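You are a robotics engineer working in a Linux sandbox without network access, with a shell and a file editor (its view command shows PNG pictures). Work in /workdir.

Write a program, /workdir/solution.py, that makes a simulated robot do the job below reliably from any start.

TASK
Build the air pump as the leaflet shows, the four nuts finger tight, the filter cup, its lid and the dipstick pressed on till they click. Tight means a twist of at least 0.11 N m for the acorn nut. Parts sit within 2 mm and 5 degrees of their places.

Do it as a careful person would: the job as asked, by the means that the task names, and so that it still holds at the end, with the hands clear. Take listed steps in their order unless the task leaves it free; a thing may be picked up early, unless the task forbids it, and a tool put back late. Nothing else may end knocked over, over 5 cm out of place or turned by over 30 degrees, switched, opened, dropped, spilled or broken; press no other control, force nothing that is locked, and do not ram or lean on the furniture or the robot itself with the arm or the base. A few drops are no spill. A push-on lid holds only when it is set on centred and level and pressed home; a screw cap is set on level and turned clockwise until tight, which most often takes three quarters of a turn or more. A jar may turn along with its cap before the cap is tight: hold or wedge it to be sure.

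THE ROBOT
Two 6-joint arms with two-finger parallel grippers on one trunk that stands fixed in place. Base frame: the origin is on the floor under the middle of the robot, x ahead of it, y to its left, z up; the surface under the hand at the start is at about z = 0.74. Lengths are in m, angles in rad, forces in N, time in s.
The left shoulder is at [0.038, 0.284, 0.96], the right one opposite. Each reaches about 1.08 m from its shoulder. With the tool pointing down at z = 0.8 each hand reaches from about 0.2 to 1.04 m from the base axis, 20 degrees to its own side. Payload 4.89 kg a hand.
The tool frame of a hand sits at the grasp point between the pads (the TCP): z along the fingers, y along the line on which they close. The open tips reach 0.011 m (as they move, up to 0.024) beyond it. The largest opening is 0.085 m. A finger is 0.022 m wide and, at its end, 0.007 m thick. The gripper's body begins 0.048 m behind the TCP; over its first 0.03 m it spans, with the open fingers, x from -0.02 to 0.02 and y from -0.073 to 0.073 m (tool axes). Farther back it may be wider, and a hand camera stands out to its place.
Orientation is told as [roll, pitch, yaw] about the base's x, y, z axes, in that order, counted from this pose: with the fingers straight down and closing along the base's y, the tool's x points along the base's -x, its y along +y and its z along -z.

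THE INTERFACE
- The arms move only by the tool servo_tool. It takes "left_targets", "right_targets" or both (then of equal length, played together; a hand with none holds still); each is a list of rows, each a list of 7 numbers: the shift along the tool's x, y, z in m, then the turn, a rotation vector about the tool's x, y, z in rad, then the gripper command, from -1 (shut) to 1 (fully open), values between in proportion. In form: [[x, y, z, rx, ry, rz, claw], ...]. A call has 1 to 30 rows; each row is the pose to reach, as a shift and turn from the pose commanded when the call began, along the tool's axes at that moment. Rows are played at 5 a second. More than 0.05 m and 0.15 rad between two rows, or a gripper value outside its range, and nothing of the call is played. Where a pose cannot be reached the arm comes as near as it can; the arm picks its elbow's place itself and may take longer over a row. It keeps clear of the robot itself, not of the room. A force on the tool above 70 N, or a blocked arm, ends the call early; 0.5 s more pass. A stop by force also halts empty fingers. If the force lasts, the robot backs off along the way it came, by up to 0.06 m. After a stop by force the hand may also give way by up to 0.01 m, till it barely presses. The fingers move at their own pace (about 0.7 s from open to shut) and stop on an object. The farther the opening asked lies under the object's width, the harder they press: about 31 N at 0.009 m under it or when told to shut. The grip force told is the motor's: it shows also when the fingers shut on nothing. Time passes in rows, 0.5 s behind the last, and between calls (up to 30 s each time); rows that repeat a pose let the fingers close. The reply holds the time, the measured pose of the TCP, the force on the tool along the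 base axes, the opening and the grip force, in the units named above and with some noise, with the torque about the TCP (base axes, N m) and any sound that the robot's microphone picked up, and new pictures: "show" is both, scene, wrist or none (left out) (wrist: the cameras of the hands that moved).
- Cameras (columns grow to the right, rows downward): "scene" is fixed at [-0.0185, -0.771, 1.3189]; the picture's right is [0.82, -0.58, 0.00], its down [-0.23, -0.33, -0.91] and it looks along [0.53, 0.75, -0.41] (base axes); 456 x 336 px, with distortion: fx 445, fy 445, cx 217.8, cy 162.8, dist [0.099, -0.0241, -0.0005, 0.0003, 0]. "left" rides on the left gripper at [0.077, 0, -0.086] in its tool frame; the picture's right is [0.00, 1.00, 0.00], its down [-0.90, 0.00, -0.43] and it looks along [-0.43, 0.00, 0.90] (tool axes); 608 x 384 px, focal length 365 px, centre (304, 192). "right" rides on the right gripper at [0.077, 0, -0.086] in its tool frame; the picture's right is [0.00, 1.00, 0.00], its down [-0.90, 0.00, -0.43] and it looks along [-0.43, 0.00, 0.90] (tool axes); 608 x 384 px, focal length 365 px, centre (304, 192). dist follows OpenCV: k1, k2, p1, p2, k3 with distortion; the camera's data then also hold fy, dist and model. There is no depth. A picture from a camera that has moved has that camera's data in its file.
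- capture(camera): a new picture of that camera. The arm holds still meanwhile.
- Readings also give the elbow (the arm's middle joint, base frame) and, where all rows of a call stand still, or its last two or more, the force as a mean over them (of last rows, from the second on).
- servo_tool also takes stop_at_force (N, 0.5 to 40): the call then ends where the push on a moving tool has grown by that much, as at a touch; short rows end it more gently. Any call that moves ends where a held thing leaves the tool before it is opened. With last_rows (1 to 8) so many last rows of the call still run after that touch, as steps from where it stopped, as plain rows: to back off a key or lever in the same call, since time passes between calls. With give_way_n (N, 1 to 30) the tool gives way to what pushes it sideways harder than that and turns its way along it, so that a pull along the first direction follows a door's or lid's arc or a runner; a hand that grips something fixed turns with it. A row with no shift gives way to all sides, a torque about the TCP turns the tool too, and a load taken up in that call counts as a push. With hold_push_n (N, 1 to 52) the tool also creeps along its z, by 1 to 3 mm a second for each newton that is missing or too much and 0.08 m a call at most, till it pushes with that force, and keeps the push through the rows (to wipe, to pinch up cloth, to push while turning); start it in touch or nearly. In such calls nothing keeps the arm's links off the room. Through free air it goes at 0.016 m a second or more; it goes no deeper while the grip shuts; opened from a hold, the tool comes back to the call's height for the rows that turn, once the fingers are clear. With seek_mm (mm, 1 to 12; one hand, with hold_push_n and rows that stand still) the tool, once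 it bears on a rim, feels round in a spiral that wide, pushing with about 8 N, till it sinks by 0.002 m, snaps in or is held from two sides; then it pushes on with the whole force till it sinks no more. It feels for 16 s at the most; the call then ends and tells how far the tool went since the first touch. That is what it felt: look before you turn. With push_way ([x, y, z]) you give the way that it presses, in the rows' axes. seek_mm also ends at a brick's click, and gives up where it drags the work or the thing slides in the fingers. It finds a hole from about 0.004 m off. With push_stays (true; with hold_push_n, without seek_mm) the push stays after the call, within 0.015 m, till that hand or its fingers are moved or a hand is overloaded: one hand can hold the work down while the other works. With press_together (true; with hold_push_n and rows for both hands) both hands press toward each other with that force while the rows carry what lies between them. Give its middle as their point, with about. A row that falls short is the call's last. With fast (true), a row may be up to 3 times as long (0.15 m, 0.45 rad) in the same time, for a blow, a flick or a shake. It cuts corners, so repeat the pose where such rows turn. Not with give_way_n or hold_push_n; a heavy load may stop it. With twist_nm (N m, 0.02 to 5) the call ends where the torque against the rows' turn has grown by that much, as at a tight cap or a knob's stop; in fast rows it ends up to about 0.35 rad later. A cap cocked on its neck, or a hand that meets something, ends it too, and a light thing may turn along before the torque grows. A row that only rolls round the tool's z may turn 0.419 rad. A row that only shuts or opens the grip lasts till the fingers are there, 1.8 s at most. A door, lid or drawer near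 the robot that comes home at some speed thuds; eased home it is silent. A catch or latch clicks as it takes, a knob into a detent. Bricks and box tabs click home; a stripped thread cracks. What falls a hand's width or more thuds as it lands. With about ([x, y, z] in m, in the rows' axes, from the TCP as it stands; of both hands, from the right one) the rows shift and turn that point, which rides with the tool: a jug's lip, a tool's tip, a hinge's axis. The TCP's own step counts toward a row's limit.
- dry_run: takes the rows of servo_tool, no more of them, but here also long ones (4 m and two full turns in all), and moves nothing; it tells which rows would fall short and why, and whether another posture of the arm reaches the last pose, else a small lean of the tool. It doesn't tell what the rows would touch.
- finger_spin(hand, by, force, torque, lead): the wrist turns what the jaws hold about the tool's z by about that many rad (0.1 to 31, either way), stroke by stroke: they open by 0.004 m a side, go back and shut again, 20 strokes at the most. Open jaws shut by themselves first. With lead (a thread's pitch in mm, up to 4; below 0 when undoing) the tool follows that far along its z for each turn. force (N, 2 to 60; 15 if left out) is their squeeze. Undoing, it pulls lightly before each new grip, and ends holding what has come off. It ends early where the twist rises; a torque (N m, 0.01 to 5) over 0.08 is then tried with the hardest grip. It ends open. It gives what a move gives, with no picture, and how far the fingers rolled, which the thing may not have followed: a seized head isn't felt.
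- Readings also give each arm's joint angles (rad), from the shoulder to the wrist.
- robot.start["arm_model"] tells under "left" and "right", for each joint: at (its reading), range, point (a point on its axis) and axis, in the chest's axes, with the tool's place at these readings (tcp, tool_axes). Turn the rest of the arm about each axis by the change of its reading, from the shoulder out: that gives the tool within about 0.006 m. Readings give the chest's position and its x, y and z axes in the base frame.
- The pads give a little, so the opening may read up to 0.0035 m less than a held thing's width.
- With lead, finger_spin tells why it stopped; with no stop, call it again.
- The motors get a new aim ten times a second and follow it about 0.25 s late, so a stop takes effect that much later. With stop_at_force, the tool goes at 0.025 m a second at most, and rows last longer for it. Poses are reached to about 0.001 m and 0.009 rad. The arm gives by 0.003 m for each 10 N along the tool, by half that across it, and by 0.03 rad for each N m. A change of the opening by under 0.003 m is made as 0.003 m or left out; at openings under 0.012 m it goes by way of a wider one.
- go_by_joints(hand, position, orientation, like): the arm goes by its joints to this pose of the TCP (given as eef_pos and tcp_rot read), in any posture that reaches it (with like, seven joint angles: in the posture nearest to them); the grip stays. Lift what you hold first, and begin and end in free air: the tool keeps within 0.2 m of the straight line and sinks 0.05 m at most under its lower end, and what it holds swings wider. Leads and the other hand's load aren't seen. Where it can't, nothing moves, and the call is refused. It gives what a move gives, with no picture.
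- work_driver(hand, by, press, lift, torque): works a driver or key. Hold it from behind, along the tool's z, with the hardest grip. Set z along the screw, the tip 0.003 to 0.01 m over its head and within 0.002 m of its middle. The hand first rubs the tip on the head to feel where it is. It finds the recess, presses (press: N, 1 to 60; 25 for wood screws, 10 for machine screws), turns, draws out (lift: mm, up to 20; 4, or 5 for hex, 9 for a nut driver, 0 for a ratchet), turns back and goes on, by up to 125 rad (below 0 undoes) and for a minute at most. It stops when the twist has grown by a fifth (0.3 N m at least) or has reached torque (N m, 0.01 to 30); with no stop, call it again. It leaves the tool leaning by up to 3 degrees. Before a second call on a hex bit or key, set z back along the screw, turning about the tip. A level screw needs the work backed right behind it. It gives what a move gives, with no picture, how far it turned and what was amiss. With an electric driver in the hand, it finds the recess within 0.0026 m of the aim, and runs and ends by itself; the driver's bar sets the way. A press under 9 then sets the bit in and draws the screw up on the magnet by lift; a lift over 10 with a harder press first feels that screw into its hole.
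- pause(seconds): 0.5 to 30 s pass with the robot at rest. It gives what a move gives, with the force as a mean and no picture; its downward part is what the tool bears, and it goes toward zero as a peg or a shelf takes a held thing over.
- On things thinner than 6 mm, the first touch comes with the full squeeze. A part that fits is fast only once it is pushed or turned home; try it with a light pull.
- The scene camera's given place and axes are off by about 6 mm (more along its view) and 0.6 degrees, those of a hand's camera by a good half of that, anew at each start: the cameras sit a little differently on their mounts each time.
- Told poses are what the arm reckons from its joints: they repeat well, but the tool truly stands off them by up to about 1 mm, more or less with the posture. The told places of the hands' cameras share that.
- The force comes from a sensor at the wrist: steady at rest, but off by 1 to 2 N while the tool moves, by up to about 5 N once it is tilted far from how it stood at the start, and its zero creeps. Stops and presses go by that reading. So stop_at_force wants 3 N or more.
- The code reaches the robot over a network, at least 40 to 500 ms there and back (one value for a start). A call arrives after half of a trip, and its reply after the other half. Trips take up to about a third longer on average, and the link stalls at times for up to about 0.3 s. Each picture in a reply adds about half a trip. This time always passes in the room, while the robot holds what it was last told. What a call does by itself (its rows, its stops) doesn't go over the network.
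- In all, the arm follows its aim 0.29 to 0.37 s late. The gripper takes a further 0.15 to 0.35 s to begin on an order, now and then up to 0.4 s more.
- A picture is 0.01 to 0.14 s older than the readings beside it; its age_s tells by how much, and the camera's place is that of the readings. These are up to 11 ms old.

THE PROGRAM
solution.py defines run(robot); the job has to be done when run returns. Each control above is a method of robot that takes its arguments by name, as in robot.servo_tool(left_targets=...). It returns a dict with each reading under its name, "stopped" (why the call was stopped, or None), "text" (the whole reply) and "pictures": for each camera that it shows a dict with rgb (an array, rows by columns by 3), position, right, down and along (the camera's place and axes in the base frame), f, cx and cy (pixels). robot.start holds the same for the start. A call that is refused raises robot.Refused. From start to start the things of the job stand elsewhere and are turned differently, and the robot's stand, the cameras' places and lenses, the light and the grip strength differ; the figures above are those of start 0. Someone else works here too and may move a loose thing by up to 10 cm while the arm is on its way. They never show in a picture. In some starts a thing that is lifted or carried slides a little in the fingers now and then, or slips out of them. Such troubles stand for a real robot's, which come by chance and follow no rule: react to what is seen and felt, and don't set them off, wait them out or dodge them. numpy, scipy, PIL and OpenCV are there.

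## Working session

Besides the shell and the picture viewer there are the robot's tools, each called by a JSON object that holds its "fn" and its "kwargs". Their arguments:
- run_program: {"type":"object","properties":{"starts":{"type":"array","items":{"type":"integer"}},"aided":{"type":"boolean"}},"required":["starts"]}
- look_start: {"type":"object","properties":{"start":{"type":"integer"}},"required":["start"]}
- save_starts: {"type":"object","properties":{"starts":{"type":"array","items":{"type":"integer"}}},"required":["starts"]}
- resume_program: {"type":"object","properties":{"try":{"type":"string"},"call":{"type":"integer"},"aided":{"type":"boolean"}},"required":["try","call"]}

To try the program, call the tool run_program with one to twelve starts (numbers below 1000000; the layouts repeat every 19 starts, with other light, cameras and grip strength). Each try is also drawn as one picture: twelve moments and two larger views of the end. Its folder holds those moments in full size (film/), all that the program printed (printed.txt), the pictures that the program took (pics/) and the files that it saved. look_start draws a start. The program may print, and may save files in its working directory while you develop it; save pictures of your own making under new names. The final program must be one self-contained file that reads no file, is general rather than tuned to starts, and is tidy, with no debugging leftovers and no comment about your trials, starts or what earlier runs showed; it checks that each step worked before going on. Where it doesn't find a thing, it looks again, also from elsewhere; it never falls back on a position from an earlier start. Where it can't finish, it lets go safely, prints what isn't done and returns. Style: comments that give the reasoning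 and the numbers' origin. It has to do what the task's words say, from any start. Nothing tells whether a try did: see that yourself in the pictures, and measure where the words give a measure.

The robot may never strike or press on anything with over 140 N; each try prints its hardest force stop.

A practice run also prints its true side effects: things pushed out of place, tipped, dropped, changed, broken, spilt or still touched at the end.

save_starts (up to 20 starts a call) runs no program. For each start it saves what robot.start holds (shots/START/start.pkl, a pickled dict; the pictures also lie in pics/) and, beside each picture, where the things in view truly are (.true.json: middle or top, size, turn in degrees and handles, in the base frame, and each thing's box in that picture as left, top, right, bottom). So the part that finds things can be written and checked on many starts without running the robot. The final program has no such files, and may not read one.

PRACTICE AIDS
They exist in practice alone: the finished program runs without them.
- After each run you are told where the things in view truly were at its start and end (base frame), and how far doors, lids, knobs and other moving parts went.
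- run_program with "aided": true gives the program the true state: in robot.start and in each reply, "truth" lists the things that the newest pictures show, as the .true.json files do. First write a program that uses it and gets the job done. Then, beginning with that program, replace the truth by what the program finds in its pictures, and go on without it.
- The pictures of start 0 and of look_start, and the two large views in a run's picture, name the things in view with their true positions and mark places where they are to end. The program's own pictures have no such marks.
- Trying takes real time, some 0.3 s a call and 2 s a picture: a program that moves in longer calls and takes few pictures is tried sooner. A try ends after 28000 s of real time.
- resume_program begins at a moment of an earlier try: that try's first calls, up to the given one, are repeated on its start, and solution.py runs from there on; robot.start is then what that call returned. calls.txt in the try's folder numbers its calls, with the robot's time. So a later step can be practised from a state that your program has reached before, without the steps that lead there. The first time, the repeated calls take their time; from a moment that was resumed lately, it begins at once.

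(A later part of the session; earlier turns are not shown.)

```bash
cd /workdir && ls && wc -l src/*.py && free -m
```

```text
dev
pics
runs
shots
solution.py
src
src_bak_0900
src_bak_0910
src_bak_0940
start0
v
   171 src/a_geometry.py
   337 src/b_arm.py
   389 src/c_vision.py
   162 src/d_parts.py
   285 src/e_bench.py
   264 src/f_grasps.py
   547 src/g_job.py
  2155 total
               total        used        free      shared  buff/cache   available
Mem:            3984         351        3447          13         415        3633
Swap:              0           0           0
```

```bash
cd /workdir && cat src/a_*.py src/b_*.py
```

```text
"""Builds the air pump of the leaflet with two arms and their hand cameras.

The program measures the pump and its own camera mounts, surveys the bench, and then takes the
leaflet's steps in order. Each part is found, looked at closely, gripped, looked at again in the
fingers, set in by feel and checked in a last picture. Lengths are in m, angles in rad, forces in N.
Sizes of parts, bench fittings and gripper were measured in calibrated hand-camera pictures.
"""
import dataclasses
import functools
import itertools
import math

import cv2
import numpy as np
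from scipy.spatial import ConvexHull
from scipy.spatial.transform import Rotation

MM = 0.001
DEG = np.pi / 180
UP = np.array([0.0, 0.0, 1.0])
DOWNWARD = np.diag([-1.0, 1.0, -1.0])      # the tool's axes at roll = pitch = yaw = 0


class Failed(Exception):
    """A step cannot be done; the message tells why."""


class Mishap(Exception):
    """A move met something or the part left the fingers; the step may be tried again."""


# ---------------------------------------------------------------------------------------------
# Geometry. A pose is a 4 x 4 matrix.
# ---------------------------------------------------------------------------------------------
def pose(position=(0, 0, 0), axes=None):
    result = np.eye(4)
    result[:3, 3] = position
    if axes is not None:
        result[:3, :3] = axes
    return result


def turn(x=0.0, y=0.0, z=0.0):
    """The rotation matrix of a rotation vector."""
    return cv2.Rodrigues(np.array([x, y, z], float))[0]


UPRIGHT, ON_SIDE, UPSIDE_DOWN = np.eye(3), turn(x=-np.pi / 2), turn(x=np.pi)


def rotation_vector(axes):
    return Rotation.from_matrix(axes).as_rotvec()


def inverse(frame):
    return pose(-frame[:3, :3].T @ frame[:3, 3], frame[:3, :3].T)


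def apply(frame, points):
    return np.asarray(points, float) @ frame[:3, :3].T + frame[:3, 3]


def shifted(frame, shift):
    return pose(frame[:3, 3] + shift, frame[:3, :3])


def backed(frame, distance):
    """A tool pose drawn back along its fingers."""
    return shifted(frame, -distance * frame[:3, 2])


def unit(vector):
    return vector / (np.linalg.norm(vector, axis=-1, keepdims=True) + 1e-12)


def heading(angle):
    return np.array([math.cos(angle), math.sin(angle), 0.0])


def bearing(vector):
    return math.atan2(vector[1], vector[0])


def wrap(angle, period=2 * np.pi):
    return (angle + period / 2) % period - period / 2


def angle_between(a, b):
    return np.arccos(np.clip(unit(a) @ unit(b), -1, 1))


def tool_axes(side, lean=0.0):
    """Fingers down, the camera toward the bearing `side`, the hand leaning that way by `lean`."""
    return turn(z=side + np.pi) @ turn(y=-lean) @ DOWNWARD


class Solids:
    """Boxes with rounded upright edges (a full rounding makes a cylinder) to keep clear of.

    With `slack` they count as that much smaller all round.
    """

    def __init__(self, items, slack=0.0):
        self.slack = slack
        self.into = np.array([inverse(frame) for frame, _, _ in items])
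        self.middle = np.array([frame[:3, 3] for frame, _, _ in items])
        self.half = np.array([half for _, half, _ in items], float)
        self.rounding = np.array([rounding for _, _, rounding in items], float)

    def distances(self, points, which=slice(None)):
        """Signed distances, solids by points."""
        into, half, rounding = self.into[which], self.half[which], self.rounding[which, None]
        local = np.abs(points @ into[:, :3, :3].transpose(0, 2, 1) + into[:, None, :3, 3])
        x, y, z = (local - half[:, None]).transpose(2, 0, 1)
        x, y = x + rounding, y + rounding
        side = np.hypot(np.maximum(x, 0), np.maximum(y, 0)) + np.minimum(np.maximum(x, y), 0) - rounding
        return np.hypot(np.maximum(side, 0), np.maximum(z, 0)) + np.minimum(np.maximum(side, z), 0) + self.slack

    def clearance(self, balls):
        """The least gap to a set of balls (x, y, z, radius), or to each of a stack of sets; 3 cm at most."""
        flat = balls.reshape(-1, 4)
        low, high = flat[:, :3].min(0), flat[:, :3].max(0)
        extent = math.dist(low, high) / 2 + flat[:, 3].max()
        near = np.flatnonzero(self.distances((low + high)[None] / 2)[:, 0] < extent + 0.03)
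        gaps = (self.distances(flat[:, :3], near) - flat[:, 3]).min(0, initial=0.03)
        return gaps.reshape(balls.shape[:-1]).min(-1)

    def tops(self, spot, reach):
        """The heights of the level tops that come within `reach` of a spot, seen from above."""
        heights = self.middle[:, 2] + self.half[:, 2]
        near = np.diag(self.distances(np.c_[np.tile(spot[:2], (len(heights), 1)), heights])) < reach
        return heights[near & (self.into[:, 2, 2] > 0.999)]

    def hide(self, eye, points):
        """Which of the points lie behind a solid; the last 6 mm before a point are not tested."""
        points = np.atleast_2d(points)
        ends = points + 6 * MM * unit(eye - points)
        samples = ends[:, None] + (eye - ends)[:, None] * np.linspace(0, 1, 40)[:, None] ** 1.5
        return (self.distances(samples.reshape(-1, 3)).min(0).reshape(len(points), -1) < 0).any(1)


def block(frame, x, y, z, rounding=0.0):
    """A solid given by its ranges in mm along the axes of `frame`."""
    low, high = np.array([x, y, z], float).T * MM
    return frame @ pose((low + high) / 2), (high - low) / 2, rounding * MM


def post(frame, x, y, radius, z):
    return block(frame, (x - radius, x + radius), (y - radius, y + radius), z, radius)


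def box_balls(x, y, z, spacing, radius):
    """Balls over the surface of a box that is given by its ranges; everything in mm."""
    ticks = [np.linspace(low, high, int(np.ceil((high - low) / spacing)) + 1) for low, high in (x, y, z)]
    grid = np.stack(np.meshgrid(*ticks, indexing="ij"), -1)
    shell = np.ones(grid.shape[:3], bool)
    shell[1:-1, 1:-1, 1:-1] = False
    return np.c_[grid[shell], np.full(shell.sum(), radius)] * MM


def rod_balls(start, end, radius, count):
    start, end = np.append(start, radius), np.append(end, radius)
    return start + (end - start) * (np.arange(count) / (count - 1))[:, None]


def moved_balls(frames, balls):
    """Balls carried to a pose, or to each of a stack of poses."""
    moved = np.empty(frames.shape[:-2] + balls.shape)
    moved[..., :3] = balls[:, :3] @ frames[..., :3, :3].swapaxes(-1, -2) + frames[..., None, :3, 3]
    moved[..., 3] = balls[:, 3]
    return moved
# ---------------------------------------------------------------------------------------------
# The arms
# ---------------------------------------------------------------------------------------------
OPEN = 0.085
# Link lengths of robot.start["arm_model"]: upper arm, forearm, the wrist's side offset, the link
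# between the wrist joints, and from the last of them to the TCP.
UPPER_ARM, FOREARM, WRIST_OFFSET, WRIST_LINK, TOOL_LENGTH = 0.425, 0.392, 0.134, 0.1, 0.242
GIVE = 0.0003       # m a newton by which the arm yields along the tool; half of that across it
# The joint ranges, less a margin that also keeps the elbow and the wrist from lying straight.
# Where they are narrower still, dry_run tells that the arm would meet itself or the trunk beyond them.
JOINT_RANGES = [(-2.0, 1.02), (-0.6, 1.9), (0.2, 2.76), (-1.1, 3.95), (0.3, 2.52), (-3.02, 3.02)]
# The hand camera's nominal place in the tool frame; its columns are right, down and along.
CAMERA_MOUNT = pose((0.0768, 0, -0.0866), turn(y=-25.45 * DEG) @ turn(z=90 * DEG))


def tip_reach(gap):
    """How far the finger tips stand beyond the TCP: each swings on a link 57.5 mm long."""
    return np.sqrt(0.0575 ** 2 - (gap / 2 - 0.0057) ** 2) - 0.033


@functools.lru_cache(maxsize=64)
def gripper_balls(gap):
    """The hand in the tool frame, in groups. The radii are the safety margins."""
    g, tip = gap / MM / 2, tip_reach(gap) / MM
    finger = np.vstack([box_balls((-11, 11), (g, g + 7.5), (tip - 38, tip), 7.6, 0.3),
                        box_balls((-8, 8), (g + 14, g + 14), (tip - 38, tip - 7), 8, 1)])
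    links = np.vstack([box_balls((-19, 19), (g, g + 22), (tip - 42, tip - 42), 13, 3),
                       box_balls((-19, 19), (g + 33, g + 33), (tip - 52, tip - 52), 10, 4),
                       box_balls((-19, 19), (47 + 0.6 * g,) * 2, (-60, -60), 10, 5),
                       box_balls((-19, 19), (60 + 0.25 * g,) * 2, (-95, -75), 10, 5)])
    mirror = np.array([1, -1, 1, 1])
    body = np.vstack([box_balls((-20, 20), (-40, 40), (-85, -63), 14, 6),
                      box_balls((-54, -35), (-18, 18), (-119, -84), 12, 7),     # the box opposite the camera
                      box_balls((66, 98), (-22, 22), (-114, -84), 12, 7),       # the camera
                      rod_balls((0.04, 0, -0.125), (0.07, 0, -0.11), 0.02, 3),  # its bracket
                      rod_balls((0, 0, -0.12), (0, 0, -0.26), 0.047, 7)])
    return [np.vstack([finger, finger * mirror]), np.vstack([links, links * mirror]), body]


class Arm:
    """One arm: its kinematics, its commanded pose and its moves."""

    def __init__(self, robot, name):
        self.robot, self.name = robot, name
        self.side = 1 if name == "left" else -1
        # The left arm is the right one's mirror image, so one set of formulas serves both.
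        self.mirror = np.diag([1.0, -self.side, 1.0, 1.0])
        shoulder = np.add(robot.start["chest position"], robot.start["arm_model"][name]["point"][0])
        self.shoulder = apply(self.mirror, shoulder)
        self.reply = robot.start
        self.offset = np.zeros(3)      # added to its readings, so that both arms agree on the pump's place
        self.mount = CAMERA_MOUNT
        self.aim = self.measured
        self.opening = self.gap
        self.sureness = 0              # free moves since the commanded pose was last unknown
        self.load = None               # balls round the held part, in the tool frame
        self.unloaded = np.zeros(3)
        self.bound_for = self.aim      # the goal of its last travel
        self.shunned = []              # goals that led to a mishap
        self.clicks = 0                # how many were heard in its moves

    def reading(self, what):
        return self.reply[f"{self.name}_{what}"]

    @property
    def measured(self):
        axes = Rotation.from_euler("xyz", self.reading("tcp_rot")).as_matrix() @ DOWNWARD
        return pose(self.offset + self.reading("eef_pos"), axes)

    @property
    def gap(self):
        return self.reading("finger_gap")

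    @property
    def hand(self):
        """Groups of balls round the hand and what it holds."""
        return gripper_balls(self.opening) + ([] if self.load is None else [self.load])

    def joints(self, tool, margin=0.0):
        """The six joint angles for a tool pose, elbow up, or None where it is out of reach."""
        tool = self.mirror @ tool @ self.mirror
        wrist = tool[:3, 3] - TOOL_LENGTH * tool[:3, 2] - self.shoulder
        radius = math.hypot(wrist[0], wrist[1])
        if radius < WRIST_OFFSET + 0.08:
            return None
        pan = bearing(wrist) - math.asin(WRIST_OFFSET / radius)
        out, across = (np.array([heading(pan), heading(pan + np.pi / 2)]) @ tool[:3, :3]).tolist()
        pitch = math.atan2(-out[2], -tool[2, 2])
        link = [math.cos(pitch) * out[axis] - math.sin(pitch) * tool[2, axis] for axis in (0, 1)]
        far = math.sqrt(radius ** 2 - WRIST_OFFSET ** 2) - WRIST_LINK * math.cos(pitch)
        high = wrist[2] + WRIST_LINK * math.sin(pitch)
        bend = (far ** 2 + high ** 2 - UPPER_ARM ** 2 - FOREARM ** 2) / (2 * UPPER_ARM * FOREARM)
        if abs(bend) >= 1:
            return None
        elbow = math.acos(bend)
        lift = math.atan2(far, high) - math.atan2(FOREARM * math.sin(elbow), UPPER_ARM + FOREARM * bend)
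        angles = (pan, lift, elbow, lift + elbow - pitch, math.acos(max(-1, min(1, across[2]))),
                  math.atan2(link[1], -link[0]))
        inside = all(low + margin < angle < high - margin for angle, (low, high) in zip(angles, JOINT_RANGES))
        return np.array(angles) if inside else None

    def forward(self, angles):
        """The tool pose at these joint angles, and balls round the forearm and the wrist."""
        pan, lift, elbow, tilt, swing, roll = angles
        out, across = heading(pan), heading(pan + np.pi / 2)

        def limb(angle):
            return math.sin(angle) * out + math.cos(angle) * UP

        pitch = lift + elbow - tilt
        link = limb(pitch + np.pi / 2)
        z = math.cos(swing) * across - math.sin(swing) * limb(pitch)
        third = -math.cos(swing) * limb(pitch) - math.sin(swing) * across
        x, y = -math.cos(roll) * link - math.sin(roll) * third, math.sin(roll) * link - math.cos(roll) * third
        bend = self.shoulder + UPPER_ARM * limb(lift)
        end = bend + FOREARM * limb(lift + elbow)
        first = end + WRIST_OFFSET * across
        second = first + WRIST_LINK * link
        tool = pose(second + TOOL_LENGTH * z, np.array([x, y, z]).T)
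        balls = np.vstack([rod_balls(bend, end, 0.06, 8), rod_balls(end - 0.02 * across, first, 0.06, 5),
                           rod_balls(first - 0.02 * link, second, 0.055, 4)])
        return self.mirror @ tool @ self.mirror, moved_balls(self.mirror, balls)

    def clearance(self, tool, hand, solids):
        """The least gap of the hand (groups of balls) and the arm to the solids; -1 if out of reach."""
        angles = self.joints(tool)
        if angles is None:
            return -1.0
        links = self.forward(angles)[1]
        # The hand must not fold back onto its own forearm either.
        body = apply(tool, [(0, 0, 0), (0, 0, -0.08), (0.08, 0, -0.1)])
        least = 1.0 if np.linalg.norm(body[:, None] - links[:10, :3], axis=2).min() > 0.12 else -1.0
        for balls in [moved_balls(tool, group) for group in hand] + [links]:
            least = min(least, solids.clearance(balls))
            if least < -0.01:
                break
        return least

    def strain(self, tool, start=None):
        """How awkward a pose is: 0 with a level wrist and a well bent elbow.

        It is more where things went wrong before, and after a long roll from the joint angles `start`.
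        """
        angles = self.joints(tool, 0.08)     # the margin leaves room for small moves from there
        if angles is None:
            return np.inf
        pan, lift, elbow, tilt, swing, roll = angles.tolist()
        tried = sum(math.dist(tool[:3, 3], other[:3, 3]) < 0.08 and np.linalg.norm(tool - other) < 0.6
                    for other in self.shunned)
        if tried > 2:
            return np.inf
        return ((lift + elbow - tilt) ** 2 + 0.5 * (swing - np.pi / 2) ** 2 + 0.03 * roll ** 2
                + 2 * max(0.0, 0.8 - elbow, pan - 0.7) + max(0.0, elbow - 2.4) + 4 * tried
                + (0 if start is None else 0.25 * abs(roll - start[5])))

    def escape(self, end, height, hand, solids):
        """The corners of a free way up to a height: upright, along the fingers, with a step aside or slanting off."""
        def free(a, b):
            return all(self.clearance(tool, hand, solids) > least for tool in line(a, b, 0.018)[1:])

        rise = height - end[2, 3]
        if rise < MM:
            return [end]
        least = min(0.003, self.clearance(end, hand, solids) - 0.002)
        ways = [UP, -end[:3, 2] / max(0.4, -end[2, 2])]
        sides = [heading(side) for side in np.arange(8) * np.pi / 4]
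        for first in [min(rise, 0.03) * way for way in ways] + [0.005 * UP + 0.035 * side for side in sides]:
            bend = shifted(end, first)
            for second in ways + [UP + 0.4 * side for side in sides] if free(end, bend) else ():
                top = shifted(bend, max(0, rise - first[2]) * second)
                if self.clearance(top, hand, solids) > 0.01 and free(bend, top):
                    return [end, bend, top]
        return None

    def path(self, start, goal, solids):
        """Legs of free poses from the start to the goal: direct if that is clear, else up, across and down."""
        def room(tool):
            return self.clearance(tool, hand, solids)

        def across(a, b):
            """A way by the joints. It keeps 12 mm off, but near its ends it may be as tight as they are."""
            first, last = self.joints(a), self.joints(b)
            count = int(max(np.abs(last - first) / (0.03, 0.04, 0.05, 0.08, 0.08, 0.12))) + 2
            poses = [self.forward(angles)[0] for angles in np.linspace(first, last, count)]
            ends = [(end[:3, 3], room(end) - 0.002) for end in (a, b)]
            free = all(room(tool) > min(0.012, *(gap + 0.1 * math.dist(tool[:3, 3], end) for end, gap in ends))
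                       for tool in poses[count // 2:] + poses[:count // 2])
            return poses if free else None

        if self.joints(start) is None or self.joints(goal) is None:
            return None
        hand, (low, high) = self.hand, sorted((start[2, 3], goal[2, 3]))
        heights = [low + rise for rise in (0, 0.04, 0.08, 0.13) if low + rise < high - 0.01]
        heights += [high + rise for rise in (0, 0.015, 0.03, 0.05, 0.08, 0.13, 0.18, 0.24, 0.3, 0.36) if high + rise < low + 0.4]
        for height in heights or [high]:
            up = self.escape(start, height, hand, solids)
            down = up and self.escape(goal, height, hand, solids)
            over = down and across(up[-1], down[-1])
            if over:
                return [up, over, down[::-1]]
        return None

    def travel(self, goal, solids):
        """Goes to a pose through free air."""
        self.bound_for = goal
        legs = self.path(self.aim, goal, solids)
        if legs is None:
            # Between two awkward postures the way leads by an easy one, high over the bench.
            easy = pose((0.55, 0.25 * self.side, 1.1), DOWNWARD)
            halves = self.path(self.aim, easy, solids), self.path(easy, goal, solids)
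            if None in halves:
                self.shunned += [goal] * 2
                raise Mishap(f"the {self.name} hand has no free way")
            legs = halves[0] + halves[1]
        self.move(*rows_of(legs))

    def play(self, poses, **options):
        """Plays up to 30 poses as one call and keeps track of the commanded pose."""
        back = inverse(self.aim)
        claw = float(np.clip(2 * self.opening / OPEN - 1, -1, 1))
        rows = [[*map(float, (back @ tool)[:3, 3]), *map(float, rotation_vector((back @ tool)[:3, :3])), claw]
                for tool in poses]
        self.note(self.robot.servo_tool(**{self.name + "_targets": rows}, **options))
        if not self.reply["stopped"]:
            self.aim = poses[-1]
            return False
        # After a stop the commanded pose lies on the rows' line, as far along as the tool got.
        passed = [tool for a, b in zip([self.aim] + poses, poses) for tool in line(a, b, 0.2 * MM, 0.002)]
        here = self.measured
        self.aim = min(passed, key=lambda tool: np.linalg.norm(tool[:3, 3] - here[:3, 3])
                       + 0.01 * np.linalg.norm(tool[:3, :3] - here[:3, :3]))
        return True

    def note(self, reply):
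        self.reply = reply
        self.clicks += any(sound in str(reply.get("heard")) for sound in ("snap", "click"))

    def move(self, *poses, step=0.04):
        """Straight moves that are to meet nothing."""
        rows = [tool for a, b in zip((self.aim,) + poses, poses) for tool in line(a, b, step)[1:]]
        # Twenty rows turn by less than half a turn, past which a rotation vector would flip.
        for first in range(0, len(rows), 20):
            if self.play(rows[first:first + 20]):
                self.sureness = 0
                raise Mishap(f"the {self.name} hand was stopped: {self.reply['stopped']}")
        arrived = len(line(self.aim, self.measured, 0.01, 0.06)) == 2
        self.anchor()
        if not arrived:
            raise Mishap(f"the {self.name} hand fell short")

    def anchor(self):
        """Ties the commanded pose to the readings; for free air only, where the arm is not bent.

        The arm comes to rest on a grid of about 1 mm and 9 mrad, so one reading is a poor guess of
        the commanded pose. The readings are averaged, the more the longer nothing has upset it.
        """
        error = inverse(self.aim) @ self.measured
        if np.linalg.norm(error[:3, 3]) > 2.5 * MM or np.linalg.norm(rotation_vector(error[:3, :3])) > 0.02:
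            self.sureness = 0
        self.sureness += 1
        self.aim = self.aim @ pose(error[:3, 3] * max(0.25, 1 / self.sureness),
                                   turn(*rotation_vector(error[:3, :3]) * max(0.1, 1 / self.sureness)))

    def settle(self, goal, within=0.5 * MM):
        """Goes to a pose close by, and tries up to three times for the nearest point of the grid."""
        self.move(goal)
        for _ in range(3):
            error = goal[:3, 3] - self.measured[:3, 3]
            if np.hypot(*error[:2]) < within and abs(error[2]) < 2 * within:
                break
            self.play([shifted(self.aim, 0.8 * error)])

    def feel(self, shift, force, step=4 * MM):
        """Moves in a straight line till the push has grown by `force`; tells whether it did."""
        rows = line(self.aim, shifted(self.aim, shift), step)[1:]
        return any(self.play(rows[first:first + 30], stop_at_force=force) for first in range(0, len(rows), 30))

    def grip(self, opening):
        self.opening = float(np.clip(opening, 0, OPEN))
        self.play([self.aim])

    def force(self):
        """The force on the tool at rest."""
        self.play([self.aim] * 2)
        return np.array(self.reading("mean force"))

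    def tare(self):
        """Notes what the sensor reads in free air, as that changes with the load and the hand's tilt."""
        self.unloaded = self.force()

    def ease(self, least=2.5):
        """Takes back a push of at least so many newtons, so that the hand does not spring when it lets go."""
        for _ in range(4):
            push = self.force() - self.unloaded
            if np.linalg.norm(push) < least:
                break
            along = self.aim[:3, 2]
            self.play([shifted(self.aim, 0.5 * GIVE * (push + (push @ along) * along))])
        # The arm is no longer bent, so it stands where it is told to.
        self.aim, self.sureness = pose(self.measured[:3, 3], self.aim[:3, :3]), 0

    def press(self, force, **options):
        """Pushes straight down with a force; the push stays till it is eased."""
        aim = self.aim
        self.play([aim] * 6, hold_push_n=force, push_way=[float(part) for part in -aim[2, :3]], **options)
        self.aim = aim

    def picture(self):
        """A view from the hand's camera, once the arm has come to rest."""
        self.play([self.aim] * 2, show="wrist")
        return HandView(self.reply["pictures"][self.name], self.measured[:3, 3], self.gap, self.mount)

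    def rebase(self, shift):
        self.offset = self.offset + shift
        self.aim = shifted(self.aim, shift)


def line(a, b, step, swing=0.14):
    """Poses from a to b, both included, no more than `step` and `swing` apart."""
    shift, rotation = b[:3, 3] - a[:3, 3], rotation_vector(a[:3, :3].T @ b[:3, :3])
    count = max(1, int(np.ceil(max(np.linalg.norm(shift) / step, np.linalg.norm(rotation) / swing))))
    return [pose(a[:3, 3] + share * shift, a[:3, :3] @ turn(*share * rotation))
            for share in np.linspace(0, 1, count + 1)]


def rows_of(legs):
    """The poses to play for a path, as few as the rows' limits allow."""
    corners = []
    for leg in legs:
        corners.append(leg[0])      # the lagging arm would cut the corner, so it is given a row's time here
        for before, tool in zip(leg, leg[1:]):
            if len(line(corners[-1], tool, 0.04)) > 2 and before is not corners[-1]:
                corners.append(before)
        corners += leg[1:][-1:]
    return [tool for a, b in zip(corners, corners[1:]) for tool in line(a, b, 0.04)[1:]]
```

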